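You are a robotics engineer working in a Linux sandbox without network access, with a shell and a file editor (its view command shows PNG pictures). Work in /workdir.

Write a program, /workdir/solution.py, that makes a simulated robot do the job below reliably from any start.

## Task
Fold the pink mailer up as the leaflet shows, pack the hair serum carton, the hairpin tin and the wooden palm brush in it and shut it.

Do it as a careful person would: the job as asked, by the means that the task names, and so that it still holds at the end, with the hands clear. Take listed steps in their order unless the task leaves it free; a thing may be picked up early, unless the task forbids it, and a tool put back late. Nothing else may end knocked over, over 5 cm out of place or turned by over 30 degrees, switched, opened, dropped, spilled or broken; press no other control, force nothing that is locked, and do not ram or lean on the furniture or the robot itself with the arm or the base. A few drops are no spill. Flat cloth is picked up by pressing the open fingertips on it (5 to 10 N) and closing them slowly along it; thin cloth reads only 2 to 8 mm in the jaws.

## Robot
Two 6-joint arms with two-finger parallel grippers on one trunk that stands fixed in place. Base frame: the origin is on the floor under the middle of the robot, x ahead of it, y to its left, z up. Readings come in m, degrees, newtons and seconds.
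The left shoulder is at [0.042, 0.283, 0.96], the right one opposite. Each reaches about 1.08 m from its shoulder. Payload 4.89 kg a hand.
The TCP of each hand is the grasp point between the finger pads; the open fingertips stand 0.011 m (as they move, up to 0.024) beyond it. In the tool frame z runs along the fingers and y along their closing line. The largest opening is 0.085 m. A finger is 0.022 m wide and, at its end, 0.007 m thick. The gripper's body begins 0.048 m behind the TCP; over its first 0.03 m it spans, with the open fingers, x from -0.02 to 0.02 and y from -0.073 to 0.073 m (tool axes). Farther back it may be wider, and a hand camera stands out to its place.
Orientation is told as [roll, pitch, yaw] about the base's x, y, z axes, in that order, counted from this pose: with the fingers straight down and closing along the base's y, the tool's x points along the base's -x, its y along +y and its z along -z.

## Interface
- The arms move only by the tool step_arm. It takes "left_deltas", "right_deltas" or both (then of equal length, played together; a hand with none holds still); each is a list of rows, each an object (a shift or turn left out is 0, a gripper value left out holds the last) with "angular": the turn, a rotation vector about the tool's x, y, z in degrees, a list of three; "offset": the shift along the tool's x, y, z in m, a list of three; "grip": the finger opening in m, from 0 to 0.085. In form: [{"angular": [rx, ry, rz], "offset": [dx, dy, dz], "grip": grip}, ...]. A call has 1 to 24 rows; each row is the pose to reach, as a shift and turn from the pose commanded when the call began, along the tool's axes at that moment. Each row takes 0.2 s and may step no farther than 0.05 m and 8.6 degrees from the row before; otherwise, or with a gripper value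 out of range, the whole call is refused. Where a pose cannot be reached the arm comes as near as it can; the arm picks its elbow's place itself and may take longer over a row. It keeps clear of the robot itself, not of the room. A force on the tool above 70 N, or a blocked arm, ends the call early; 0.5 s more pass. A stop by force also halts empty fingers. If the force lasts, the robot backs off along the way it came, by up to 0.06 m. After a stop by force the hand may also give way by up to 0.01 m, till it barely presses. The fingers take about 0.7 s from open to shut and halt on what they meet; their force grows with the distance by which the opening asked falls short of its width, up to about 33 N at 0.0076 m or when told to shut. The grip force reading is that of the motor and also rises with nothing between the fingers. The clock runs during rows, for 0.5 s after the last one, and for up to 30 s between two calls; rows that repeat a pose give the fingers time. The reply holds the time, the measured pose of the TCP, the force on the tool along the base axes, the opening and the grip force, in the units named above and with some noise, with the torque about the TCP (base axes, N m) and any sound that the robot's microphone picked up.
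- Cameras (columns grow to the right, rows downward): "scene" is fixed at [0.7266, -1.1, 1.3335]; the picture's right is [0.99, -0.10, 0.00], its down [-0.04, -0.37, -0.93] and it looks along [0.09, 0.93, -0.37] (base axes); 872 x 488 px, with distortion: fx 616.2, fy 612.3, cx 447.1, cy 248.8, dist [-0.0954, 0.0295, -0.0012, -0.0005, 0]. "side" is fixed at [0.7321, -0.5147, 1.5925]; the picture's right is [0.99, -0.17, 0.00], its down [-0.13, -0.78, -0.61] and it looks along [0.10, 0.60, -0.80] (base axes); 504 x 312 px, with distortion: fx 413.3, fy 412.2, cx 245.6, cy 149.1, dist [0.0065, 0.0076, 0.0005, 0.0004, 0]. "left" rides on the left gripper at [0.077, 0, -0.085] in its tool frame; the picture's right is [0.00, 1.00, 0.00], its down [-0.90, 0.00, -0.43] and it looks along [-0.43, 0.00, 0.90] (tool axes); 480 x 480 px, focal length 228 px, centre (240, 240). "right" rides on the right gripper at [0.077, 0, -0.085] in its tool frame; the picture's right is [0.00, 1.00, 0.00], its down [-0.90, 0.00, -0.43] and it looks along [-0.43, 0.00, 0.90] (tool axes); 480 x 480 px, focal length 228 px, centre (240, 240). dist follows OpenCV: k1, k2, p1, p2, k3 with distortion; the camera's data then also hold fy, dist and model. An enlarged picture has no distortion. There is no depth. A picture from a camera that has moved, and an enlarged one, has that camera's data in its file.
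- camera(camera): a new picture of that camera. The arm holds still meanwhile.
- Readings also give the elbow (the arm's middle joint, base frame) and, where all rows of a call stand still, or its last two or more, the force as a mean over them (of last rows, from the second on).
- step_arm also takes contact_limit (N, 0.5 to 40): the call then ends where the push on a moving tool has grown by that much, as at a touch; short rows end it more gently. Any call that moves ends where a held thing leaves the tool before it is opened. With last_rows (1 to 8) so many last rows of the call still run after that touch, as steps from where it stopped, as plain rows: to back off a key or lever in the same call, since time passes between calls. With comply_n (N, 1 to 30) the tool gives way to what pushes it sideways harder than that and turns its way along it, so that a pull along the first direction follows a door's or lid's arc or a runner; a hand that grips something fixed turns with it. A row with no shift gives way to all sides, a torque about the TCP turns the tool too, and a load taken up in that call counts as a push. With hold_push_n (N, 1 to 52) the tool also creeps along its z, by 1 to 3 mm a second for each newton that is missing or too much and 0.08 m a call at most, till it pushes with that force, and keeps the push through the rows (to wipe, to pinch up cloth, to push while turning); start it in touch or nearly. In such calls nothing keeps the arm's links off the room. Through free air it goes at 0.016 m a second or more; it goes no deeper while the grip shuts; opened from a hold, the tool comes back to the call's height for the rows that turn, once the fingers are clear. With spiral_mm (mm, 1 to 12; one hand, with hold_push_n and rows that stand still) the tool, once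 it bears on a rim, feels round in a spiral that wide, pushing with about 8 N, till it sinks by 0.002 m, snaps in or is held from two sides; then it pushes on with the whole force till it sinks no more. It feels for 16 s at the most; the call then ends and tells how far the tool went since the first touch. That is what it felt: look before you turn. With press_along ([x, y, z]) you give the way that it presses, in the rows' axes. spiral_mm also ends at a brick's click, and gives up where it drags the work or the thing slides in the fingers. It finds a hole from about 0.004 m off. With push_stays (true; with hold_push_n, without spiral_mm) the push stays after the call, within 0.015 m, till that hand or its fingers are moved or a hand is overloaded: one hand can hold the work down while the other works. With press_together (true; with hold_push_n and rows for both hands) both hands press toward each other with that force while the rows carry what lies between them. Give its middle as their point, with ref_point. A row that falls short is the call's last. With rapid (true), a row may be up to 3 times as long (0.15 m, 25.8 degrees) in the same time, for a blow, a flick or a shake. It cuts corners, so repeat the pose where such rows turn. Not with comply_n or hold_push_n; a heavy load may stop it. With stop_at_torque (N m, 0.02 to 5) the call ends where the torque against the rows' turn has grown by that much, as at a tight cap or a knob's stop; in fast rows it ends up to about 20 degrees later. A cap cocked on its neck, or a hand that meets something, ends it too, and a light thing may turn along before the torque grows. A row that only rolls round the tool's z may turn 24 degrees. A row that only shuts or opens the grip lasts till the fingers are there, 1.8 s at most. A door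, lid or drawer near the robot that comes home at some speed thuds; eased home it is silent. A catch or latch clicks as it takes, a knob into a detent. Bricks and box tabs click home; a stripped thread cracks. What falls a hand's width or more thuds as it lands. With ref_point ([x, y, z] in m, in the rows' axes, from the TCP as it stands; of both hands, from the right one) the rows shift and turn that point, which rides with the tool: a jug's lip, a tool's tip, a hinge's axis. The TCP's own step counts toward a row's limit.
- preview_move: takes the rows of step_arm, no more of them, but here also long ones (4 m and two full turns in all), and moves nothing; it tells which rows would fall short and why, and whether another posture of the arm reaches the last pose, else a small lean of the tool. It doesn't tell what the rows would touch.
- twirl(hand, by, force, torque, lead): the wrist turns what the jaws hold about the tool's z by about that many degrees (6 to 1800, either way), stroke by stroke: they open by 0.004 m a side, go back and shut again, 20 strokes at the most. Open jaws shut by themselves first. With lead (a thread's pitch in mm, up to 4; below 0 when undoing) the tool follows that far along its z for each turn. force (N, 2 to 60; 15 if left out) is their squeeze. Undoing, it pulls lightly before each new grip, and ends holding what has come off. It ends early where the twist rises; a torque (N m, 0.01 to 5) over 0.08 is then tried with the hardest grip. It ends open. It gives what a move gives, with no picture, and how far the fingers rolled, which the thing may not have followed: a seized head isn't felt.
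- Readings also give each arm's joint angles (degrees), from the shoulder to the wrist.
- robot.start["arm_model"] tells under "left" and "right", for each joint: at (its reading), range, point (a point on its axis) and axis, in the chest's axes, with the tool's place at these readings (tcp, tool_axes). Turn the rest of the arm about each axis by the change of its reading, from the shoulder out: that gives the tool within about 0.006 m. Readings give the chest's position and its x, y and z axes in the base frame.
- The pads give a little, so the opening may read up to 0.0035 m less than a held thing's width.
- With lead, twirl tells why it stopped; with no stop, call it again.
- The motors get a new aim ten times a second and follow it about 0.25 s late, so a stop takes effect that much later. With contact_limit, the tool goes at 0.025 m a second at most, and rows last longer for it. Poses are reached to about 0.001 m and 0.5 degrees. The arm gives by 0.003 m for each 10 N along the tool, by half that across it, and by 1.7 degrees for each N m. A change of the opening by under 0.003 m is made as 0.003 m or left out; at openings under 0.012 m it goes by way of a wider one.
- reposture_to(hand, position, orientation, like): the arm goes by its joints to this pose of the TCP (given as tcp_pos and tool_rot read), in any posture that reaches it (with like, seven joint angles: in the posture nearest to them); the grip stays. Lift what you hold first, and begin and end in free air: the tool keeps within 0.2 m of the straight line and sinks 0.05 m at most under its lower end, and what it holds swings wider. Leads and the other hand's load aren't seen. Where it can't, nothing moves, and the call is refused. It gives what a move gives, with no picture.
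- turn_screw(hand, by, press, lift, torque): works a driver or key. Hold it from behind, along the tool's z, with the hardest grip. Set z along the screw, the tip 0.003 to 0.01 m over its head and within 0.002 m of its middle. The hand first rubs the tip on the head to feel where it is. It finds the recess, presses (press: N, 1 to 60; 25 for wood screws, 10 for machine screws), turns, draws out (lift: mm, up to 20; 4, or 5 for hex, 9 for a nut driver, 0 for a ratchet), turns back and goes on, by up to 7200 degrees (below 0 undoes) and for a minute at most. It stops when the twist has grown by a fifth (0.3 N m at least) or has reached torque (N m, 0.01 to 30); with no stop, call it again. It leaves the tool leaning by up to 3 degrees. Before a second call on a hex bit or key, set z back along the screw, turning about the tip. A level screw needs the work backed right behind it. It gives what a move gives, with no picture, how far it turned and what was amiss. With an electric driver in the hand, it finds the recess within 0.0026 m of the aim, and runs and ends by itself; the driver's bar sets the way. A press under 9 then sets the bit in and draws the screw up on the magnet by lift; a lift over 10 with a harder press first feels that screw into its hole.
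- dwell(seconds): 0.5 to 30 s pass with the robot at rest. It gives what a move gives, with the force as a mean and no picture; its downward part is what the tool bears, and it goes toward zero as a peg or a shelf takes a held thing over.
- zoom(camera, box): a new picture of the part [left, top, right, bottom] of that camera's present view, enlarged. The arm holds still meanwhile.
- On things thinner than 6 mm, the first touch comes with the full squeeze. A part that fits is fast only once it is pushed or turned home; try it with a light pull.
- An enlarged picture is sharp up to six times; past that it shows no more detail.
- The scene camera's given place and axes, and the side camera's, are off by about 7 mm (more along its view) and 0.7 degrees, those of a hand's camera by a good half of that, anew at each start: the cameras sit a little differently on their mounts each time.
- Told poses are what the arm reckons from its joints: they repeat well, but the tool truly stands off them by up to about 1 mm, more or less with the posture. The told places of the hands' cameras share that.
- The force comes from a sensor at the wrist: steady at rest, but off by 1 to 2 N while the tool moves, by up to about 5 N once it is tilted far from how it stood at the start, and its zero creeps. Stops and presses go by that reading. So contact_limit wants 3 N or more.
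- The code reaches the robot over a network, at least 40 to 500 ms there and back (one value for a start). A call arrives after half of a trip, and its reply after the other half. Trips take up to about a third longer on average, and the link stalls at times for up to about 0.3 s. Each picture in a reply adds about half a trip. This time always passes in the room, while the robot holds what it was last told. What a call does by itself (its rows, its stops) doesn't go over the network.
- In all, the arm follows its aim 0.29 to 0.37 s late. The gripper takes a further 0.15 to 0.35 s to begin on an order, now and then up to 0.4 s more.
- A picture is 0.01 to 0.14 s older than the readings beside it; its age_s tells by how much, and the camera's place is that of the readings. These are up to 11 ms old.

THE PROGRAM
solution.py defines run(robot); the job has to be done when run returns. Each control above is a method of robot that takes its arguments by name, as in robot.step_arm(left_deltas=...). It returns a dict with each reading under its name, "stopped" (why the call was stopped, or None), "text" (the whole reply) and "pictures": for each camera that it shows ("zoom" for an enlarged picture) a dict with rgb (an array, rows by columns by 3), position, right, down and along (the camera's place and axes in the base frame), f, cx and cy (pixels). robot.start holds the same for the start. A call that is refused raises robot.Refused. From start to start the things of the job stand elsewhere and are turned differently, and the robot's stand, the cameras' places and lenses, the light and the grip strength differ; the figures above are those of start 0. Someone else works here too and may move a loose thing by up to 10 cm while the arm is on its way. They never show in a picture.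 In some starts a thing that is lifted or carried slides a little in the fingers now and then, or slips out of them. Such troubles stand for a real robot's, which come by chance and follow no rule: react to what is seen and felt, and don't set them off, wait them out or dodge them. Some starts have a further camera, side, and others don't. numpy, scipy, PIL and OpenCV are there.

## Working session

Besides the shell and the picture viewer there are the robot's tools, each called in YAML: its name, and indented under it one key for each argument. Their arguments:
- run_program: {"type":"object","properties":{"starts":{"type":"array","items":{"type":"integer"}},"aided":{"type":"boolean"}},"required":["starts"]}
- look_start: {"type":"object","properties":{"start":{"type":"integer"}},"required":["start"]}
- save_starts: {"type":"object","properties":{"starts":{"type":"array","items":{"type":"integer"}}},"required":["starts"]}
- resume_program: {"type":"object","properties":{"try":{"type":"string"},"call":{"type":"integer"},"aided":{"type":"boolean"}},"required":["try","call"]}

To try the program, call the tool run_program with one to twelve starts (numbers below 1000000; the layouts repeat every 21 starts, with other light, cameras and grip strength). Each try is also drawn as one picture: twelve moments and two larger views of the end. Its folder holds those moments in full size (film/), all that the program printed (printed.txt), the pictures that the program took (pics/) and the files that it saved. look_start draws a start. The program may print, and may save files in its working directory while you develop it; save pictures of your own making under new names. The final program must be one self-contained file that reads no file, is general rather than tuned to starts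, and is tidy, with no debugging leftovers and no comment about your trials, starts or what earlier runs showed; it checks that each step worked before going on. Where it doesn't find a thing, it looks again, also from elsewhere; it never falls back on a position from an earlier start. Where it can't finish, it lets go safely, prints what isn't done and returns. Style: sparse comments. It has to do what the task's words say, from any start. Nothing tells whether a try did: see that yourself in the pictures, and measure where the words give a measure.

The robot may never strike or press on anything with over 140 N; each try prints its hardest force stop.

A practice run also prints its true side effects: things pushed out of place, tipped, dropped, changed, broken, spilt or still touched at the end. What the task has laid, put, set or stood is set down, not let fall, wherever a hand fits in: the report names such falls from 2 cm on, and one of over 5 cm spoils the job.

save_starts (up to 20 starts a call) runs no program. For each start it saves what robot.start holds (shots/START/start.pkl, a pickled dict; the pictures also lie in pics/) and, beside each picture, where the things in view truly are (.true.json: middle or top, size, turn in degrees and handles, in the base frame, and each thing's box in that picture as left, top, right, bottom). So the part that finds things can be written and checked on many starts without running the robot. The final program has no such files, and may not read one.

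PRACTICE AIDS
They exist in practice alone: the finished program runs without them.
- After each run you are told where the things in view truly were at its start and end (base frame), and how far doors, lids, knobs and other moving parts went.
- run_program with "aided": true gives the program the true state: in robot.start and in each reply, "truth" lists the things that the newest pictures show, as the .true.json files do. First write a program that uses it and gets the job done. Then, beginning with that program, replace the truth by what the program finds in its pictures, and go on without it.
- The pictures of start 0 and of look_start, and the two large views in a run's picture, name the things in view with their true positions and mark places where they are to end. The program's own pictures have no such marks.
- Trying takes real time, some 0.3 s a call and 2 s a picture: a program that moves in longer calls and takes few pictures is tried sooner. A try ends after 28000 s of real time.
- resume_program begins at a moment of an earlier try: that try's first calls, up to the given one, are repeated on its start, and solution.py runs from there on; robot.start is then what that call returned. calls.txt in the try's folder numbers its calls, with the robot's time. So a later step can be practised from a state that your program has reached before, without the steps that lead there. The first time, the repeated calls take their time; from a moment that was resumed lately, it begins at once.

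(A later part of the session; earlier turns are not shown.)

```bash
cd /workdir && ls dev runs | head -80 && cat dev/lib.py
```

```text
dev:
chk.sh
e1.py
e2.py
e3.py
e4.py
e5.py
e6.py
e7.py
e8.py
fake.py
kin.py
last.sh
lib.py
m1.py
mk.sh
mont.py
rect.py
s1.py
s2.py
scan.py

runs:
003_start9
004_start9
005_start9
006_start9
007_start9
008_start9
009_start9
010_start9
011_start9
012_start9
013_start9
014_start9
015_start9
016_start9
017_start9
018_start9
019_start9
020_start9
021_start9
022_start9
023_start9
024_start9
025_start9
026_start9
027_start9
028_start9
import numpy as np, cv2, pickle
from scipy.spatial.transform import Rotation as Rot, Slerp

DOWN = np.diag([-1.0, 1.0, -1.0])
def unit(v):
    v = np.asarray(v, float); return v / np.linalg.norm(v)
def rot(axis, deg):
    return Rot.from_rotvec(unit(axis) * np.radians(deg)).as_matrix()
X, Y, Z = np.eye(3)
def read_pose(r, h):
    return np.array(r[h + '_tcp_pos'], float), Rot.from_euler('xyz', r[h + '_tool_rot'], degrees=True).as_matrix() @ DOWN
def rpy(R):
    return Rot.from_matrix(R @ DOWN.T).as_euler('xyz', degrees=True)
def angle(A, B):
    return np.degrees(Rot.from_matrix(A.T @ B).magnitude())

FAKE = False
LOG = open('log.txt', 'w')
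def print(*a):
    LOG.write(' '.join(str(x) for x in a) + '\n'); LOG.flush()

class Abort(Exception): pass
class Bot:
    def __init__(s, robot):
        s.robot = robot; s.r = robot.start
        s.cmd = {h: read_pose(s.r, h) for h in ('left', 'right')}
        s.grip = {h: min(0.085, s.r[h + '_grip_width']) for h in ('left', 'right')}
        s.n = 0; s.show = False; s.joints = False; s.verbose = False; s.carrying = False; s.heard = ''
    def pose(s, h): return read_pose(s.r, h)
    def force(s, h): return np.array(s.r[h + '_ft_force'])
    def sync(s, h): s.cmd[h] = s.pose(h)
    def move(s, step=0.04, turn=8.0, hold=0, tag='', **kw):
        paths = {h: kw.pop(h) for h in ('left', 'right') if h in kw}
        paths = {h: (p if isinstance(p, list) else [p]) for h, p in paths.items()}
        n = max(len(p) for p in paths.values())
        rows = {h: [] for h in paths}
        cur = {h: s.cmd[h] for h in paths}
        for i in range(n):
            k = 1; tg = {}
            for h, p in paths.items():
                w = p[min(i, len(p) - 1)]; tg[h] = w
                k = max(k, int(np.ceil(np.linalg.norm(w[0] - cur[h][0]) / step - 1e-6)), int(np.ceil(angle(cur[h][1], w[1]) / turn - 1e-6)))
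            for h in paths:
                w = tg[h]; dv = Rot.from_matrix(cur[h][1].T @ w[1]).as_rotvec()
                for j in range(1, k + 1):
                    rows[h].append((cur[h][0] + (w[0] - cur[h][0]) * j / k, cur[h][1] @ Rot.from_rotvec(dv * j / k).as_matrix(), w[2] if len(w) > 2 else None))
                cur[h] = (np.array(w[0], float), w[1])
        for h in rows: rows[h] += [rows[h][-1]] * hold
        N = len(next(iter(rows.values())))
        for a in range(0, N, 24):
            args = {}
            for h in rows:
                p0, R0 = s.cmd[h]; out = []
                for p, R, g in rows[h][a:a + 24]:
                    d = {'offset': (R0.T @ (p - p0)).tolist(), 'angular': Rot.from_matrix(R0.T @ R).as_rotvec(degrees=True).tolist()}
                    if g is not None: d['grip'] = float(g); s.grip[h] = g
                    out.append(d)
                args[h + '_deltas'] = out
            s.r = s.robot.step_arm(**args, **kw); s.n += 1
            for h in rows: s.cmd[h] = rows[h][a:a + 24][-1][:2]
            s.log(tag, rows.keys())
            s.heard += ''.join(t for t in s.r['text'].split('\n') if t.startswith('heard'))
            if 'out of reach' in s.r['text']: raise Abort(tag)
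            if s.r['stopped']:
                for h in rows: s.sync(h)
                if 'held thing left' in s.r['stopped'] and not s.carrying:
                    k = a + int(s.r['stopped'].split('row ')[1].split()[0]) - 1
                    return s.move(step, turn, 0, tag, **{h: [w if w[2] is not None else w[:2] for w in rows[h][k:]] for h in rows}, **kw)
                if 'contact_limit' not in kw: raise Abort(tag)
                return s.r
        return s.r
    def log(s, tag, hands=('left', 'right')):
        t = f'[{s.n}] {tag}'
        for h in hands:
            p, R = s.pose(h)
            e = np.linalg.norm(p - s.cmd[h][0]) * 1000; da = angle(R, s.cmd[h][1])
            t += f" |{h[0]} F={np.round(s.force(h)).astype(int)}" + (f" e={e:.0f},{da:.0f}d" if e > 2 or da > 1.5 else '')
            if FAKE or s.joints: t += f" q={np.delete(np.round(s.r[h+'_joint angles']).astype(int), 2)}"
        extra = [l for l in s.r['text'].split('\n') if not l.startswith(('left_', 'right_', 'time_s', 'chest', 'left joints', 'right joints', 'stopped in'))]
        if FAKE or s.verbose or (s.r['stopped'] and 'held thing' not in s.r['stopped']) or extra or tag.endswith('!'): print(t, (s.r['stopped'] or '')[:90], ' ; '.join(extra), angles(s.r) if s.r.get('truth') and s.show else '')

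def tool(zdir, ydir):
    z = unit(zdir); y = np.asarray(ydir, float); y = unit(y - z * (y @ z))
    return np.column_stack([np.cross(y, z), y, z])
def truth(r):
    return {t['name'].replace('pink mailer ', ''): t for t in r['truth']}
def angles(r):
    T = truth(r)
    s = ' '.join(f"{''.join(w[0] for w in n.split())}={t['now']:.0f}" for n, t in sorted(T.items()) if 'now' in t)
    if 'pink mailer' in T: s += f" M={T['pink mailer']['centre']} {T['pink mailer']['yaw']+90} tilt {T['pink mailer']['tilt']}"
    return s

def reach(w):
    return 0.0237 + np.sqrt(0.057 ** 2 - (w / 2 - 0.0065) ** 2) - np.sqrt(0.057 ** 2 - 0.0065 ** 2)
def sd(a): return np.sin(np.radians(a))
def cd(a): return np.cos(np.radians(a))
class Frame:
    def __init__(s, x, y, yaw):
        s.c = np.array([x, y, 0.74]); s.yaw = yaw; s.M = rot(Z, yaw)
    def p(s, *q): return s.c + s.M @ np.array(q[0] if len(q) == 1 else q, float)
    def at(s, q, R, w=0.0, off=(0, 0, 0)):
        """Pose that puts the point off (tool axes, from the fingertips' middle) at q; q and R in this frame."""
        R = s.M @ R
        return (s.p(q) - R @ (np.array(off, float) + [0, 0, reach(w)]), R, w)
def press_pose(F, q, n, R, w=0.0):
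    """Fingertips' middle over q, their leading corner just on the plane through q that faces -n."""
    n = np.asarray(n, float)
    return F.at(np.asarray(q, float) - n * (0.011 * abs(R[:, 0] @ n) + (0.007 + w / 2) * abs(R[:, 1] @ n)), R, w)
def run(robot):
    b = Bot(robot)
    try: main(b)
    except Abort as e: print('ABORT', e)
def look(b, F, tag, half=0.25, z=0.03, cam='side'):
    if FAKE: return F
    snap(b, cam, F.p(0.02, 0, z), half); print('  #', b.n, tag, angles(b.r))
    if 'pink mailer' not in truth(b.r): return F
    G = true_frame(b)
    if abs((G.yaw - F.yaw + 180) % 360 - 180) > 90: G = Frame(G.c[0], G.c[1], G.yaw + 180)
    return G
def snap(b, cam, P, half):
    """Zoom of a fixed camera on the point P."""
    c = b.robot.start['pictures'][cam] if 'pictures' in b.robot.start and cam in b.robot.start['pictures'] else CAMS[cam]
    q = np.array([c['right'], c['down'], c['along']]) @ (P - np.array(c['position']))
    u, v, r = c['cx'] + c['f'] * q[0] / q[2], c['cy'] + c['f'] * q[1] / q[2], c['f'] * half / q[2]
    H, W = c['rgb'].shape[:2]; k = H / W
    box = [int(max(0, u - r)), int(max(0, v - r * k)), int(min(W, u + r)), int(min(H, v + r * k))]
    b.r = {**b.r, **b.robot.zoom(camera=cam, box=box)}; b.n += 1
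    return b.r
def true_frame(b):
    m = truth(b.r)['pink mailer']; yaw = m['yaw'] + 90
    return Frame(m['centre'][0], m['centre'][1], yaw)
```

```bash
cd /workdir && cat dev/s1.py && echo ------- && cat dev/s2.py && echo ------- && cat dev/m1.py
```

```text
def lerp(x, xs, vs):
    return np.array([np.interp(x, xs, c) for c in np.array(vs, float).T])

def catch_edge(b, h, F, edge, out, R, w, L, force=12, top=55, taper=None, k=0.92):
    edge = np.array(edge, float); out = np.array(out, float)
    at = lambda d, z: press_pose(F, edge + out * d + [0, 0, z], -out, R, w)
    b.move(**{h: [at(0.006, 0.05), at(0.006, 0.008)]}, tag='by edge')
    b.move(**{h: at(0.006, -0.002)}, step=0.004, hold=2, tag='table')
    z0 = b.pose(h)[0][2] - at(0, 0)[0][2] if not FAKE else 0
    b.move(**{h: at(0.003, z0 - 0.0002)}, hold=2)
    f0 = b.force(h); d = 0.003; f = 0
    while d > -0.014:
        d -= np.clip((force - f) / 3500, 0.001, 0.003); b.move(**{h: at(d, z0 - 0.0002)}, hold=2)
        f = (b.force(h) - f0) @ F.M @ out
        if f > force: break
    print(f'  edge z0={z0*1000:.1f} d={d*1000:.1f} f={f:.1f}')
    b.move(**{h: [at(d * np.interp(t, taper or [20, top], [1, 0]) - L * (1 - cd(t)), z0 + k * L * sd(t)) for t in (4, 8, 12, 16, 20, 25, 30, 38, 46, top)]}, hold=1, step=0.01, tag='lift')

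def front_pose(F, th, r=0.05, v=-0.04):
    e = np.array([-cd(th), 0, sd(th)]); n = np.array([sd(th), 0, cd(th)])
    R = rot(X, np.interp(th, [90, 155], [0, 25])) @ rot(Y, np.interp(th, [90, 110], [-2, -15])) @ DOWN
    return press_pose(F, np.array([-0.0515, v, 0.0015]) + r * e - 0.0015 * n, n, R)

def front_wall(b, F):
    hold = lambda z: press_pose(F, (0.028, -0.02, z), -Z, rot(X, -45) @ rot(Y, 12) @ DOWN)
    b.move(left=[hold(0.06), hold(0.008)], tag='holder')
    b.move(left=hold(-0.013), step=0.003, hold=2, tag='press')
    catch_edge(b, 'right', F, (-0.12, -0.04, 0), -X, rot(Y, 0.5) @ DOWN, 0.0, 0.0685)
    b.move(right=[front_pose(F, t) for t in range(90, 161, 5)], hold=2, step=0.01, tag='160')
    b.r = b.robot.dwell(seconds=8)
    b.move(right=[front_pose(F, t) for t in range(160, 79, -10)], tag='back')
    p, R, _ = front_pose(F, 75)
    b.move(right=[(p + [-0.03, -0.03, 0.08], R), (np.array([0.5, -0.1, 0.92]), rot(Y, -45) @ DOWN)], tag='away')
    b.move(left=hold(0.12), step=0.02, tag='up')
    F = look(b, F, 'front up')
    if not FAKE and truth(b.r)['front wall']['now'] < 60: raise Abort('flat')
    return F

SIDE = {'left': 1, 'right': -1}
OTHER = {'left': 'right', 'right': 'left'}

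def pinch_pose(F, h, z=0.04, w=0.0, du=0.0):
    s = SIDE[h]
    return F.at((-0.0515 + du, 0.05 * s, z), rot(X, -PIN[0] * s) @ rot(Z, PIN[1] * s) @ DOWN, 0.0)[:2] + (w,)
PIN = [25, -90]

def pinch(b, h, F):
    b.move(**{h: [pinch_pose(F, h, 0.11, 0.05, -0.006), pinch_pose(F, h, 0.04, 0.05, -0.006)]}, tag='astride')
    b.move(**{h: pinch_pose(F, h)}, hold=4, tag='pinch')

def unpinch(b, h, F):
    b.move(**{h: pinch_pose(F, h, 0.04, 0.05)}, hold=3, tag='open')
    b.move(**{h: pinch_pose(F, h, 0.14, 0.05)}, tag='up')

def carry(b, h, goals):
    b.move(**{h: [pinch_pose(G, h, 0.041) for G in goals] + [pinch_pose(goals[-1], h)]}, step=0.015, turn=5, hold=1, tag='carry')

def back_pose(F, th):
    e = np.array([cd(th), 0, sd(th)]); n = np.array([-sd(th), 0, cd(th)])
    ks = [0, 45, 90, 135]
    z = unit(lerp(th, ks, [(-0.15, 1, 0), (-0.32, 1, 0.1), (-0.35, 1, -0.15), (-0.45, 0.5, -1)]))
    x = lerp(th, ks, [(0, 0, -1), (0.7, 0, -0.7), (1, 0, 0), (1, 0, 0)])
    r, v = lerp(th, ks, [(0.056, -0.074), (0.056, -0.074), (0.05, -0.074), (0.045, -0.06)])
    return press_pose(F, np.array([0.0515, v, 0.0015]) + r * e - 0.0015 * n, n, tool(z, np.cross(z, x)))

def back_wall(b, F):
    hold = lambda z, lean: F.at((-0.03, 0, z), rot(Y, -lean) @ DOWN, 0.05, (0.011, 0, 0))
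    b.move(left=[F.at((-0.01, 0, 0.14), DOWN, 0.05), hold(0.008, 0), hold(0.008, 20)], tag='holder')
    b.move(left=hold(-0.011, 20), step=0.003, hold=2, tag='press')
    p, R, _ = back_pose(F, 0)
    b.move(right=[(p + [-0.09, 0, 0.06], R), (p + [-0.08, 0, -0.02], R), (p + [0, 0, -0.02], R), (p, R)], step=0.03, tag='under')
    b.move(right=[back_pose(F, t) for t in range(5, 171, 5)], hold=2, tag='fold')
    b.r = b.robot.dwell(seconds=8)
    b.move(right=[back_pose(F, t) for t in range(170, 69, -10)], tag='back')
    p, R, _ = back_pose(F, 70)
    b.move(right=[(p + [-0.1, -0.03, 0.0], R), (np.array([0.5, -0.15, 0.95]), DOWN)], tag='away')
    b.move(left=[hold(0.01, 20), hold(0.01, 5), hold(0.14, 5)], step=0.02, tag='up')
    return look(b, F, 'free')

def ear_pose(F, s, end, a, r=0.036, back=0.0):
    """end: -1 front, +1 back; a: the ear's fold."""
    inw = -end * X
    e = s * Y * cd(a) + inw * sd(a); n = -s * Y * sd(a) + inw * cd(a)
    R = rot(X, -55 * s) @ rot(Z, 90 * s + 25 * s * end * np.interp(a, [50, 100], [1, 0])) @ DOWN
    return press_pose(F, np.array([end * 0.0515, s * 0.095, 0.0185]) + r * e - 0.0015 * n - back * inw, n, R)

def ears(b, h, F):
    s = SIDE[h]; out = F.M[:, 1] * s
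    for end in (-1, 1):
        p, R, _ = ear_pose(F, s, end, 0, 0.028, 0.045)
        b.move(**{h: [(p + 0.05 * out + [0, 0, 0.05], R, 0.0), (p + 0.05 * out + [0, 0, 0.005], R), (p, R)]}, tag='by ear')
        b.move(**{h: [ear_pose(F, s, end, 0, 0.032)] + [ear_pose(F, s, end, a) for a in range(10, 161, 10)]}, step=0.01, hold=6, tag='ear')
        p, R, _ = ear_pose(F, s, end, 90)
        b.move(**{h: [ear_pose(F, s, end, 120), (p, R), (p + 0.09 * out + [0, 0, 0.03], R)]}, step=0.02, tag='out')
    return look(b, F, 'ears', 0.2)

def strip(b, h, F, ease):
    s = SIDE[h]; u = -0.022
    R1 = rot(X, 0.5 * s) @ rot(Z, -90 * s) @ DOWN
    b.move(**{h: [F.at((u, 0.26 * s, 0.12), DOWN), F.at((u, 0.26 * s, 0.1), R1)]}, tag='turn')
    def on_inner(t1, fold, R, r=0.047, u=u):
        f = t1 + fold
        apex = np.array([0.098 + 0.069 * cd(t1), 0.0015 + 0.069 * sd(t1)]) + 0.007 * np.array([cd(t1 + 10), sd(t1 + 10)])
        n = np.array([0, -s * sd(f), cd(f)])
        return press_pose(F, np.array([u, s * (apex[0] + r * cd(f)), apex[1] + r * sd(f)]) - 0.0015 * n, n, R)
    catch_edge(b, h, F, (u, 0.24 * s, 0), s * Y, R1, 0.0, 0.0695, force=8)
    b.move(**{h: [on_inner(0, 90, R1), on_inner(10, 95, R1)] + [on_inner(t, 90, R1) for t in range(20, 81, 10)] + [on_inner(90, 85, R1)]}, step=0.008, hold=1, tag='over')
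    R2 = rot(Y, -32) @ DOWN; w = 0.06
    b.move(**{h: [on_inner(90, 85, DOWN, u=-0.005), on_inner(90, 85, R2, u=0.025)]}, step=0.01, tag='roll')
    jaw = lambda vB, z, w: F.at((0.03, s * (vB - w / 2), z), R2, w)
    b.move(**{h: [jaw(0.048 + k, 0.091, k) for k in (0.02, 0.04, 0.06)]}, hold=2, tag='spread')
    if ease: b.move(**{OTHER[h]: (b.pose(OTHER[h])[0] - [0, 0, 0.003], b.cmd[OTHER[h]][1])}, tag='ease!')
    b.move(**{h: [jaw(0.108, 0.065, w), jaw(0.104, 0.062, 0.048), jaw(0.102, 0.06, 0.036), jaw(0.102, 0.06, 0.036), jaw(0.102, 0.038, 0.036)]}, step=0.004, hold=1, tag='down!')
    b.move(**{h: [jaw(0.1003, 0.035, k) for k in (0.03, 0.022, 0.015, 0.012)]}, step=0.003, hold=2, tag='fold!')
    if b.r[h + '_grip_width'] > 0.02: look(b, F, 'jam'); raise Abort('jam')
    b.heard = ''
    for z, w in ((0.017, 0.011), (0.01, 0.011), (0.014, 0.011), (0.014, 0), (0.005, 0), (-0.004, 0), (-0.011, 0), (-0.009, 0.012), (0.014, 0.012), (0.014, 0), (0, 0), (-0.012, 0), (-0.01, 0.012)):
        b.move(**{h: jaw(0.1003, z, 0.012)[:2] + (w,)}, step=0.002, hold=3)
        if 'click' in b.heard or FAKE: break
    print('  latch', z, w, b.force(h), b.heard)
    if 'click' not in b.heard and not FAKE: raise Abort('no click')
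    b.move(**{h: (b.pose(h)[0] - [0, 0, 0.002], b.cmd[h][1], 0.0)}, hold=3, tag='ease')
    return look(b, F, 'side', 0.2)

def astride(F, h, z, w, u=0.012):
    return F.at((u, SIDE[h] * 0.095, z), rot(Y, -32) @ DOWN, 0.0)[:2] + (w,)

def clamp_ears(b, h, F):
    s = SIDE[h]
    b.move(**{h: [F.at((0, s * 0.2, 0.13), DOWN, 0.05), astride(F, h, 0.11, 0.05), astride(F, h, 0.032, 0.05)]}, tag='astride')
    b.move(**{h: astride(F, h, 0.032, 0.0)}, hold=4, tag='clamp')

def square(b, h, F):
    b.move(**{h: astride(F, h, 0.01, 0.0)}, step=0.003, hold=2, tag='square!')

def release(b, h, F):
    p, R = b.cmd[h]
    b.move(**{h: (b.pose(h)[0], R)}, tag='ease')
    p, R = b.cmd[h]
    b.move(**{h: (p, R, 0.04)}, hold=3, tag='open')
    b.move(**{h: (p + [0, 0, 0.1], R)}, step=0.02, tag='up')
-------

HINGE = np.array([0.0515, 0, 0.071]); LID = 0.0995
def dirn(a): return np.array([-sd(a), 0, cd(a)])
def sideways(s, a, tilt=0):
    z = -s * Y * cd(tilt) - dirn(a) * sd(tilt); x = dirn(a) * cd(tilt) - s * Y * sd(tilt)
    return np.column_stack([x, np.cross(z, x), z])

def crease_tuck(b, h, F, lam):
    s = SIDE[h]; T = HINGE + LID * dirn(lam)
    def at(tau, v, w): return F.at(T + 0.034 * dirn(lam + tau) + s * v * Y, sideways(s, lam + tau, 35))[:2] + (w,)
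    b.move(**{h: [F.at((0.02, s * 0.17, 0.16), rot(X, -45 * s) @ rot(Z, 90 * s) @ DOWN, 0.07), at(0, 0.12, 0.07), at(0, 0.06, 0.07)]}, tag='by tuck')
    b.move(**{h: at(0, 0.06, 0.0)}, hold=5, tag='pinch')
    b.move(**{h: [at(t, 0.06, 0.0) for t in range(5, 101, 5)]}, hold=3, tag='crease!')
    look(b, F, 'tuck', 0.2, 0.1)
    b.move(**{h: [at(t, 0.06, 0.0) for t in range(92, 51, -8)]}, tag='back')
    b.move(**{h: at(52, 0.06, 0.04)}, hold=3, tag='open')
    b.move(**{h: at(52, 0.17, 0.04)}, tag='out')

def fold_wing(b, h, F, lam):
    s = SIDE[h]; R = sideways(s, lam, 28); w = 0.07
    def at(out, n, w=w): return F.at(HINGE + 0.06 * dirn(lam) + (n - w / 2) * dirn(lam + 90) + s * (0.087 + out) * Y, R, w, (0.011, 0, 0))
    b.move(**{h: [at(0.1, -0.035), at(0.036, -0.035)]}, tag='by wing')
    arc = [(0.036, 0.0), (0.033, 0.028), (0.018, 0.042), (0, 0.045), (-0.018, 0.044), (-0.032, 0.04)]
    b.move(**{h: [at(*k) for k in arc]}, step=0.006, hold=1, tag='sweep!')
    look(b, F, 'swept', 0.2, 0.1)
    b.move(**{h: [at(-0.032, k - 0.0015, k) for k in (0.04, 0.025, 0.014)]}, hold=4, tag='squeeze!')
    b.robot.dwell(seconds=8)
    look(b, F, 'squeezed', 0.2, 0.1)
    b.move(**{h: at(-0.032, 0.043)}, hold=3, tag='open')
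    b.move(**{h: at(0.08, 0.043)}, step=0.015, tag='out')
    return look(b, F, 'wing', 0.2, 0.1)

def hold_wall(b, h, F):
    s = SIDE[h]
    b.move(**{h: [F.at((0, s * 0.18, 0.15), rot(X, -45 * s) @ rot(Z, 90 * s) @ DOWN, 0.04), astride(F, h, 0.11, 0.04), astride(F, h, 0.04, 0.04)]}, tag='astride')
    b.move(**{h: astride(F, h, 0.04, 0.0)}, hold=4, tag='clamp')

def leaning(s, a, lean):
    z = -s * Y * sd(lean) - Z * cd(lean); c = dirn(a)
    return tool(z, FLIP[0] * (c - Y * (c @ z) / z[1]))
FLIP = [1]

def wedge(F, s, lam, tau, roll=None, gap=None):
    T = HINGE + LID * dirn(lam); r = 0.035
    B = T - r * dirn(lam) - 0.0015 * dirn(lam + 90); A = T + r * dirn(lam + tau) - 0.0015 * dirn(lam + tau + 90)
    a = lam + tau / 2 if roll is None else roll
    gap = np.linalg.norm(A - B) if gap is None else gap
    R = leaning(s, a, 58); w = gap / abs(R[:, 1] @ dirn(a))
    return F.at(B + s * 0.06 * Y, R, w, (0.011 * np.sign(R[:, 0] @ dirn(a + 90)), -FLIP[0] * w / 2, 0))

def shut(b, F, lam):
    R = tool([0, -sd(65), -cd(65)], [0, -cd(65), sd(65)])
    hold = lambda v, z: F.at((0.01, v, z), R, 0.025, (0, 0.0125, 0))
    b.move(left=[hold(0.16, 0.13), hold(0.0955, 0.085)], tag='holder')
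    b.move(left=hold(0.0955, 0.062), step=0.003, hold=2, tag='press!')
    push = lambda l: press_pose(F, HINGE + 0.065 * dirn(l) - 0.0015 * dirn(l + 90) - 0.06 * Y, dirn(l + 90), leaning(-1, 25, 58))
    p, R2, w = push(lam - 25)
    b.move(right=[F.at((0.06, -0.17, 0.17), leaning(-1, 60, 45), 0.0), (p - 0.08 * F.M[:, 1] + [0, 0, 0.03], R2), (p, R2)], tag='by lid')
    look(b, F, 'by lid', 0.2, 0.1)
    b.move(right=[push(l) for l in np.arange(lam - 20, 30, 6)] + [wedge(F, -1, 30, 52, 25, g) for g in (0, 0.015, 0.03, 0.045, 0.063)], hold=2, tag='push!')
    look(b, F, 'open', 0.2, 0.1)
    b.move(right=[wedge(F, -1, 30 + k, 52 + k * 65 / 15) for k in np.arange(0, 15.1, 1)], hold=3, tag='wedge!')
    look(b, F, 'wedge', 0.2, 0.1)
    b.move(right=[wedge(F, -1, l, 117) for l in range(47, 64, 2)], hold=1, tag='in!')
    look(b, F, 'in', 0.2, 0.1)
    b.move(right=[wedge(F, -1, 63, 117, a, w) for a, w in ((115, 0.045), (108, 0.05), (100, 0.06), (90, 0.07))], hold=2, tag='let go')
    b.move(right=[wedge(F, -1, l, 90, 90, 0.07) for l in range(66, 97, 3)], hold=2, tag='shut!')
    look(b, F, 'pressed', 0.2, 0.06)
    b.robot.dwell(seconds=25)
    p, R2, w = wedge(F, -1, 90, 90, 90, 0.07)
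    b.move(right=[(p + [0, 0, 0.02], R2), (p + [0, -0.08, 0.08], R2)], step=0.01, tag='off')
    b.move(left=[hold(0.0955, 0.085), hold(0.18, 0.14)], step=0.01, tag='off')
    look(b, F, 'shut', 0.2, 0.06)
    b.robot.dwell(seconds=25)
    look(b, F, 'shut', 0.2, 0.06)
-------

def main(b):
    F = front_wall(b, true_frame(b))
    G = Frame(0.675, 0.28, -90)
    PIN[:] = [0, 90]
    pinch(b, 'left', F); carry(b, 'left', [Frame(0.72, 0.28, F.yaw), Frame(0.70, 0.28, -45), G]); unpinch(b, 'left', G)
    F = look(b, G, 'turned')
    if abs((F.yaw + 270) % 360 - 180) > 5: raise Abort('yaw')
    F = back_wall(b, F)
    G = Frame(0.70, 0.21, 0)
    PIN[:] = [25, 90]
    pinch(b, 'left', F); carry(b, 'left', [Frame(0.70, 0.28, -45), Frame(0.70, 0.26, 0), G])
    F = look(b, G, 'turned')
    ears(b, 'right', F)
    unpinch(b, 'left', F)
    b.move(left=F.at((0, 0.22, 0.14), DOWN, 0.0), right=F.at((-0.05, -0.12, 0.14), DOWN), tag='swap')
    PIN[:] = [25, -90]
    pinch(b, 'right', F)
    F = ears(b, 'left', F)
    clamp_ears(b, 'left', F)
    unpinch(b, 'right', F)
    square(b, 'left', F)
    F = look(b, F, 'square')
    strip(b, 'right', F, True)
    release(b, 'left', F)
    F = look(b, F, 'released')
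    strip(b, 'left', F, False)
    release(b, 'right', F)
    lam = -37
    crease_tuck(b, 'right', F, lam)
    F = fold_wing(b, 'right', F, lam)
    hold_wall(b, 'right', F)
    release(b, 'left', F)
    b.move(left=F.at((0.02, 0.2, 0.16), rot(X, -45) @ rot(Z, 90) @ DOWN, 0.07), tag='turn')
    F = fold_wing(b, 'left', F, lam)
    G = Frame(0.70, 0.10, 0)
    b.move(right=astride(G, 'right', 0.04, 0.0), step=0.015, hold=1, tag='carry')
    release(b, 'right', G)
    F = look(b, G, 'moved')
    shut(b, F, lam)
```

```bash
cd /workdir && cat dev/chk.sh dev/mk.sh dev/last.sh; echo ------; cat dev/fake.py; echo ------; cat dev/kin.py; echo -----; cat dev/scan.py; echo ----; cat /tmp/sc.py; echo ----; cat dev/rect.py; echo ---; cat dev/mont.py
```

```text
#!/bin/bash
cd /workdir; dev/mk.sh "$@" && python3 dev/fake.py ${S:-9} | grep -E 'GAP|UNREACH|TABLE|SING|ABORT' | cut -c1-110 | uniq -f 10 | head -${N:-20}
#!/bin/bash
cat /workdir/dev/lib.py "$@" > /workdir/solution.py
#!/bin/bash
d=$(ls -d /workdir/runs/* | tail -1); echo $d; cat $d/printed.txt | tail -20;  cat $(find $d -name log.txt) | cut -c1-${1:-260}
------
"""Kinematic stand-in for the robot: python3 dev/fake.py START"""
import sys, pickle, json, glob, os, numpy as np
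sys.path.insert(0, '/workdir/dev')
from kin import Arm, Rot
DOWN = np.diag([-1., 1, -1])
def seg(a, b, c, d):
    t = np.linspace(0, 1, 12)[:, None]
    return np.linalg.norm((a + (b - a) * t)[:, None] - (c + (d - c) * t)[None], axis=2).min()
class Fake:
    class Refused(Exception): pass
    def __init__(s, n):
        st = pickle.load(open(f'/workdir/shots/{n}/start.pkl', 'rb')); T = {}
        for f in glob.glob(f'/workdir/shots/{n}/pics/*.true.json'):
            for t in json.load(open(f))['things']: T[t['name']] = t
        st['truth'] = list(T.values()); s.start = st; s.t = 0
        s.arm = {h: Arm(st, h) for h in ('left', 'right')}
        s.cmd = {h: a.fk(a.q)[:2] for h, a in s.arm.items()}; s.g = {'left': .085, 'right': .085}
    def caps(s, h):
        p, R, P, W = s.arm[h].fk(s.arm[h].q); z = R[:, 2]; x = R[:, 0]
        w2 = p - 0.242 * z; w1 = P[4]; w0 = P[3]; el = P[2]
        return {'fore': (el, w0, .04), 'w1': (w0 - (w1 - w0) * .3, w1, .042), 'w2': (w1 - (w2 - w1) * .45, w2, .042), 'w3': (w2 - .045 * z, p - .085 * z, .04),
                'cam': (p + .07 * x - .085 * z, p + .077 * x - .085 * z, .022), 'fing': (p - .06 * z, p + .01 * z, .014)}
    def reply(s, note=''):
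        r = dict(s.start); r['text'] = note; r['time_s'] = s.t; r['stopped'] = None
        for h, a in s.arm.items():
            p, R = a.fk(a.q)[:2]; r[h + '_tcp_pos'] = p; r[h + '_tool_rot'] = Rot.from_matrix(R @ DOWN).as_euler('xyz', degrees=True)
            r[h + '_joint angles'] = list(np.round(np.insert(a.q, 2, 0), 0)); r[h + '_grip_width'] = s.g[h]
        return r
    def step_arm(s, **k):
        rows = {h: k[h + '_deltas'] for h in s.arm if h + '_deltas' in k}; base = dict(s.cmd); worst = 0; gap = (9, ''); low = (9, ''); j5 = 90
        for i in range(len(next(iter(rows.values())))):
            s.t += .2
            for h, rr in rows.items():
                p0, R0 = base[h]; d = rr[i]
                s.cmd[h] = (p0 + R0 @ d.get('offset', [0, 0, 0]), R0 @ Rot.from_rotvec(d.get('angular', [0, 0, 0]), degrees=True).as_matrix())
                s.g[h] = d.get('grip', s.g[h]); a = s.arm[h]; a.q, e = a.ik(*s.cmd[h]); worst = max(worst, e); j5 = min(j5, abs(a.q[4]), 180 - abs(a.q[4]))
            L, Rr = s.caps('left'), s.caps('right')
            for n, a in L.items():
                for m, b in Rr.items(): gap = min(gap, (seg(a[0], a[1], b[0], b[1]) - a[2] - b[2], n + '-' + m))
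            for h, C in (('l', L), ('r', Rr)):
                for n, a in C.items():
                    if n != 'fing':
                        for t in np.linspace(0, 1, 6):
                            p = a[0] + (a[1] - a[0]) * t; low = min(low, (np.hypot(max(0, .62 - p[0]), max(0, p[2] - .74)) - a[2], h + n))
        note = (f'UNREACH {worst*1000:.0f} ' if worst > 5e-4 else '') + (f'GAP {gap[0]:.3f} {gap[1]} ' if gap[0] < .03 else '') + (f'TABLE {low[0]:.3f} {low[1]} ' if low[0] < .015 else '') + (f'SING {j5:.0f}' if j5 < 20 else '')
        r = s.reply(note)
        if 'contact_limit' in k: r['fake'] = True
        return r
    def dwell(s, seconds): return s.reply()
    def camera(s, camera): return s.reply()
    def zoom(s, camera, box): return s.reply()
if __name__ == '__main__':
    os.chdir('/tmp'); ns = {}; exec(open('/workdir/solution.py').read(), ns); ns['FAKE'] = True
    ns['run'](Fake(int(sys.argv[1]))); ns['LOG'].flush(); print(open('/tmp/log.txt').read())
------
import numpy as np
from scipy.spatial.transform import Rotation as Rot
class Arm:
    def __init__(s, start, h):
        m = start['arm_model'][h]; k = [0, 1, 3, 4, 5, 6]
        A = np.array(start['chest axes']).T; o = np.array(start['chest position'])
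        s.q0 = np.array(m['at'])[k]; s.lim = np.array(m['range'])[k]
        s.pt = np.array(m['point'])[k] @ A.T + o; s.ax = np.array(m['axis'])[k] @ A.T
        s.ax /= np.linalg.norm(s.ax, axis=1)[:, None]
        s.p0 = A @ m['tcp'] + o; s.R0 = A @ np.array(m['tool_axes']).T
        s.q = s.q0.copy()
    def fk(s, q):
        R = np.eye(3); t = np.zeros(3); P = []; W = []
        for a, p, d in zip(s.ax, s.pt, np.radians(q - s.q0)):
            P.append(R @ p + t); W.append(R @ a)
            Q = Rot.from_rotvec(a * d).as_matrix(); t = R @ (p - Q @ p) + t; R = R @ Q
        return R @ s.p0 + t, R @ s.R0, np.array(P), np.array(W)
    def ik(s, p, R, q=None, n=30):
        q = (s.q if q is None else q).copy()
        for _ in range(n):
            pp, RR, P, W = s.fk(q)
            e = np.r_[p - pp, 0.3 * Rot.from_matrix(R @ RR.T).as_rotvec()]
            if np.linalg.norm(e) < 1e-5: break
            J = np.vstack([np.cross(W, pp - P).T, 0.3 * W.T])
            d = np.degrees(J.T @ np.linalg.solve(J @ J.T + 1e-5 * np.eye(6), e))
            q = np.clip(q + d * min(1, 15 / np.abs(d).max()), s.lim[:, 0], s.lim[:, 1])
        return q, np.linalg.norm(e)
-----
import sys, os; sys.path.insert(0,'/workdir/dev')
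from fake import *
os.chdir('/tmp')
def load(*fs):
    ns={}; exec(''.join(open('/workdir/dev/'+f).read() for f in fs),ns); ns['FAKE']=True; return ns
def trial(ns, fn, start=9):
    f=Fake(start); Q={'left':[], 'right':[]}; notes=[]
    orig=f.step_arm
    def step(**k):
        r=orig(**k); notes.append(r['text']); r['text']=''
        for h in Q:
            if h+'_deltas' in k: Q[h].append(f.arm[h].q.copy())
        return r
    f.step_arm=step; b=ns['Bot'](f); b.log=lambda *a: None
    fn(b)
    out=''
    for h in Q:
        if Q[h]:
            q=np.array(Q[h]); out+=f" {h[0]}: j3>{q[:,2].min():.0f} j4 {q[:,3].min():.0f}..{q[:,3].max():.0f} j5>{np.minimum(q[:,4],180-q[:,4]).min():.0f} j6 {q[:,5].min():.0f}..{q[:,5].max():.0f}"
    t=' '.join(notes).split()
    for key,fun in (('UNREACH',max),('GAP',min),('TABLE',min),('SING',min)):
        v=[float(t[i+1]) for i,w in enumerate(t) if w==key]
        if v: out+=f' {key} {fun(v)}'
    return out
----
import sys; sys.path.insert(0,'/workdir/dev')
from scan import *
ns=load('lib.py','s1.py','s2.py'); Frame=ns['Frame']; DOWN=ns['DOWN']
for x,y in ((0.70,0.10),(0.70,0.2)):
  for yaw in (-10,0,10):
    F=Frame(x,y,yaw)
    def a(b):
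        b.move(right=ns['astride'](F,'right',0.14,0.04)); ns['crease_tuck'](b,'right',F,-37); ns['fold_wing'](b,'right',F,-37)
    print('tuck+wing',x,y,yaw,trial(ns,a))
    def c(b):
        b.move(right=F.at((0,0,0.2),DOWN), left=F.at((0,0.25,0.2),DOWN)); ns['shut'](b,F,-37)
    if y<0.15:
      for f in (1,-1): ns['FLIP'][0]=f; print('   shut',f,trial(ns,c))
    def a(b):
        b.move(left=ns['astride'](F,'left',0.14,0.04)); b.move(left=F.at((0.02, 0.2, 0.16), ns['rot'](ns['X'], -45) @ ns['rot'](ns['Z'], 90) @ DOWN, 0.07)); ns['fold_wing'](b,'left',F,-37)
    print('   left wing',trial(ns,a))
----
import sys,json,numpy as np,cv2
from PIL import Image
def load(f):
    d=json.load(open(f.replace('.png','.json'))); d['rgb']=np.array(Image.open(f).convert('RGB')); return d
def project(c,P):
    Q=(P-np.array(c['position']))@np.array([c['right'],c['down'],c['along']]).T
    x,y=Q[...,0]/Q[...,2],Q[...,1]/Q[...,2]
    if c.get('dist') is not None:
        k1,k2,p1,p2,k3=c['dist']; r2=x*x+y*y; g=1+k1*r2+k2*r2**2+k3*r2**3
        x,y=x*g+2*p1*x*y+p2*(r2+2*x*x),y*g+p1*(r2+2*y*y)+2*p2*x*y
    return np.stack([c['cx']+c['f']*x,c['cy']+c.get('fy',c['f'])*y],-1)
def ortho(c,cen,yaw,u0,u1,v0,v1,res,z):
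    a=np.radians(yaw); U=np.array([np.cos(a),np.sin(a),0]); V=np.array([-np.sin(a),np.cos(a),0])
    us=np.arange(u1,u0,-res); vs=np.arange(v1,v0,-res)
    P=np.array([cen[0],cen[1],z])+us[:,None,None]*U+vs[None,:,None]*V
    q=project(c,P).astype(np.float32)-0.5
    return cv2.remap(c['rgb'],q[...,0],q[...,1],cv2.INTER_CUBIC)
---
import sys,glob,numpy as np
from PIL import Image
# mont.py pattern cols width [gain]
pat=sys.argv[1]; cols=int(sys.argv[2]); w=int(sys.argv[3]); gain=float(sys.argv[4]) if len(sys.argv)>4 else 1.0
d=sorted(glob.glob('/workdir/runs/*'))[-1]
fs=[]
for p in pat.split(','): fs+=sorted(glob.glob(p if p.startswith('/') else d+'/'+p))
if len(sys.argv)>5: fs=eval('fs['+sys.argv[5]+']')
ims=[Image.open(f).convert('RGB') for f in fs]
ims=[i.resize((w,int(w*i.size[1]/i.size[0])),Image.LANCZOS) for i in ims]
h=max(i.size[1] for i in ims); rows=(len(ims)+cols-1)//cols
out=Image.new('RGB',(w*cols,h*rows))
for k,i in enumerate(ims): out.paste(i,((k%cols)*w,(k//cols)*h))
a=np.array(out)/255.; Image.fromarray((a**(1/gain)*255).astype(np.uint8)).save('/tmp/a.png'); print([f.split('/')[-1] for f in fs])
```

View /workdir/start0/pics/000_side.png

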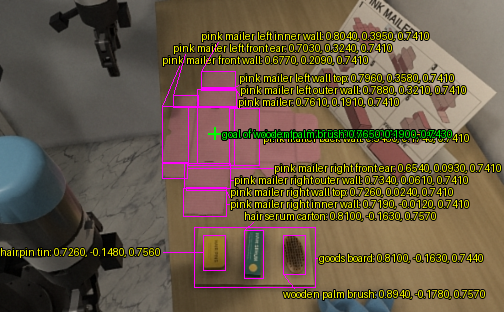

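```bash
cd /workdir && ls runs/028_start9 runs/028_start9/* | head -60; dev/last.sh 200; tail -5 runs/028_start9/calls.txt; python3 dev/mont.py 'pics/*zoom.png' 3 560 1.3 -6:
```

```text
runs/028_start9/calls.txt
runs/028_start9/film.png
runs/028_start9/log.txt
runs/028_start9/printed.txt
runs/028_start9/solution.py

runs/028_start9:
calls.txt
film
film.png
log.txt
pics
printed.txt
solution.py

runs/028_start9/film:
00_0s.png
01_18s.png
02_49s.png
03_70s.png
04_102s.png
05_128s.png
06_163s.png
07_196s.png
08_250s.png
09_297s.png
10_374s.png
11_421s.png

runs/028_start9/pics:
000_left.json
000_left.png
000_right.json
000_right.png
000_scene.json
000_scene.png
000_side.json
000_side.png
025_zoom.json
025_zoom.png
035_zoom.json
035_zoom.png
051_zoom.json
051_zoom.png
058_zoom.json
058_zoom.png
070_zoom.json
070_zoom.png
088_zoom.json
088_zoom.png
095_zoom.json
095_zoom.png
116_zoom.json
116_zoom.png
118_zoom.json
118_zoom.png
120_zoom.json
120_zoom.png
122_zoom.json
122_zoom.png
/workdir/runs/028_start9
  edge z0=-0.1 d=-7.9 f=13.0
  # 17 front up bw=0 fw=91 lbe=0 lfe=-27 low=0 l=-0 rbe=0 rfe=-27 rlw=0 row=0 rwt=-0 M=[0.778, 0.173, 0.741] -9.0 tilt 0
  # 24 turned bw=0 fw=90 lbe=0 lfe=-27 liw=-0 low=0 lwt=-0 rbe=0 rfe=-27 row=0 rwt=-0 M=[0.675, 0.28, 0.742] -90.0 tilt 0
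  # 34 free bw=85 fw=80 lbe=-28 lfe=-27 llw=0 l=-37 rbe=-26 rfe=-27 rlw=1 row=-1 tf=-0 M=[0.678, 0.282, 0.741] 269.0 tilt 0
  # 39 turned bw=83 fw=90 lbe=-28 lfe=-27 liw=-0 llw=0 low=0 lwt=-0 l=-37 rfe=-27 row=0 M=[0.7, 0.21, 0.742] 0.0 tilt 1
  # 48 ears bw=78 fw=90 lbe=-28 lfe=-27 low=0 lwt=-0 rbe=84 rfe=92 riw=-0 row=0 rwt=-0 M=[0.7, 0.21, 0.742] 0.0 tilt 0
  # 62 ears bw=76 fw=90 lbe=85 lfe=90 liw=-0 low=0 lwt=-0 rbe=84 rfe=92 row=0 rwt=-0 M=[0.699, 0.21, 0.742] 0.0 tilt 0
[67] square! |l F=[-4  1 25] e=12,1d   
  # 68 square bw=89 fw=93 lbe=90 lfe=90 liw=-0 llw=0 low=0 lwt=-0 l=-37 rbe=84 rfe=92 M=[0.704, 0.209, 0.741] 0.0 tilt 0
  edge z0=0.0 d=-2.0 f=9.1
[81] ease! |l F=[-1  1  8] e=3,0d   
[82] down! |r F=[-1  0  0]   
[83] fold! |r F=[-1  2 -1] e=2,0d   
   z 0.025 w 0.0 w=0.0091 F=[-2. -8. 14.] z=0.7922 [90.4, 58.3, 121.2]
   z 0.015 w 0.0 w=0.0091 F=[ -6. -10.  29.] z=0.7912 [90.4, 60.5, 119.1]
   z 0.005 w 0.0 w=0.0091 F=[-3. -9. 29.] z=0.7819 [90.3, 61.9, 117.9]
   z -0.003 w 0.0 w=0.0091 F=[-3. -8. 40.] z=0.7794 [90.1, 67.0, 113.0]
   z -0.01 w 0.0 w=0.0095 F=[ -5. -10.  51.] z=0.7788 [90.0, 69.9, 110.2]
[94]  |r F=[ 0 -3 37] e=20,1d  heard: click 
   z -0.005 w 0.012 w=0.0129 F=[-0. -3. 37.] z=0.7750 [90.3, 94.4, 85.9]
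   z -0.005 w 0.0 w=0.0095 F=[-1. -7. 35.] z=0.7751 [89.7, 94.8, 85.6]
   z 0.012 w 0.0 w=0.0095 F=[ 1. -2.  8.] z=0.7752 [89.7, 94.8, 85.6]
   z 0.012 w 0.012 w=0.0123 F=[-2. -1.  1.] z=0.7759 [89.6, 93.7, 85.6]
   z 0.012 w 0.0 w=0.0095 F=[-2. -3.  1.] z=0.7759 [89.8, 93.6, 86.9]
   z 0 w 0.0 w=0.0091 F=[-2. -7. 29.] z=0.7756 [90.0, 93.6, 86.8]
  # 107 side bw=90 lbe=90 lfe=90 low=0 lwt=-0 rbe=90 rfe=90 riw=87 rlw=1 row=90 rwt=94 M=[0.706, 0.21, 0.741] 0.0 tilt 0
  # 111 released bw=90 fw=91 lbe=85 lfe=90 llw=0 rbe=90 rfe=90 riw=87 rlw=1 row=90 rwt=94 M=[0.705, 0.211, 0.742] 0.0 tilt 0
  edge z0=0.4 d=-3.7 f=9.7
[126] down! |l F=[1 0 1]   
[127] fold! |l F=[2 0 2]   
   z 0.025 w 0.0 w=0.0091 F=[-3.  6. 18.] z=0.7943 [90.4, 58.7, 120.9]
   z 0.025 w 0.0105 w=0.0109 F=[ 0. -3. -1.] z=0.7940 [90.4, 55.2, 121.7]
   z 0.017 w 0.0105 w=0.0112 F=[1. 1. 6.] z=0.7805 [90.4, 56.9, 120.7]
   z 0.012 w 0.0105 w=0.0112 F=[ 0.  2. 13.] z=0.7793 [90.0, 67.1, 111.1]
   z 0.005 w 0.0105 w=0.0112 F=[ 0.  1. 26.] z=0.7783 [89.9, 69.6, 108.7]
   z 0.015 w 0.0105 w=0.0112 F=[ 0. -0.  6.] z=0.7787 [89.9, 69.4, 108.9]
   z 0.015 w 0.0 w=0.0091 F=[1. 3. 5.] z=0.7787 [90.0, 69.1, 111.0]
   z 0.005 w 0.0 w=0.0091 F=[-2.  3. 26.] z=0.7786 [90.0, 69.7, 110.4]
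[144]  |l F=[-5  3 45] e=21,1d  heard: click 
   z -0.005 w 0.0 w=0.0095 F=[-5.  3. 45.] z=0.7766 [89.7, 87.5, 93.0]
  # 147 side lbe=90 lfe=90 liw=92 llw=0 low=90 lwt=88 rbe=90 rfe=90 riw=87 row=90 rwt=94 M=[0.705, 0.21, 0.741] 0.0 tilt 0
  # 155 tray fw=91 lbe=90 lfe=90 liw=92 llw=0 low=90 lwt=87 rfe=90 rlw=1 row=90 rwt=93 M=[0.704, 0.211, 0.741] 1.0 tilt 0
  # 156 tray fw=91 lbe=90 lfe=90 liw=92 llw=0 low=90 lwt=87 rfe=90 rlw=1 row=90 rwt=93 M=[0.704, 0.211, 0.741] 1.0 tilt 0
155 396.0 s step_arm
156 398.5 s step_arm
157 399.0 s zoom
158 420.2 s dwell
159 420.7 s zoom
['178_zoom.png', '180_zoom.png', '182_zoom.png', '184_zoom.png', '193_zoom.png', '196_zoom.png']
```

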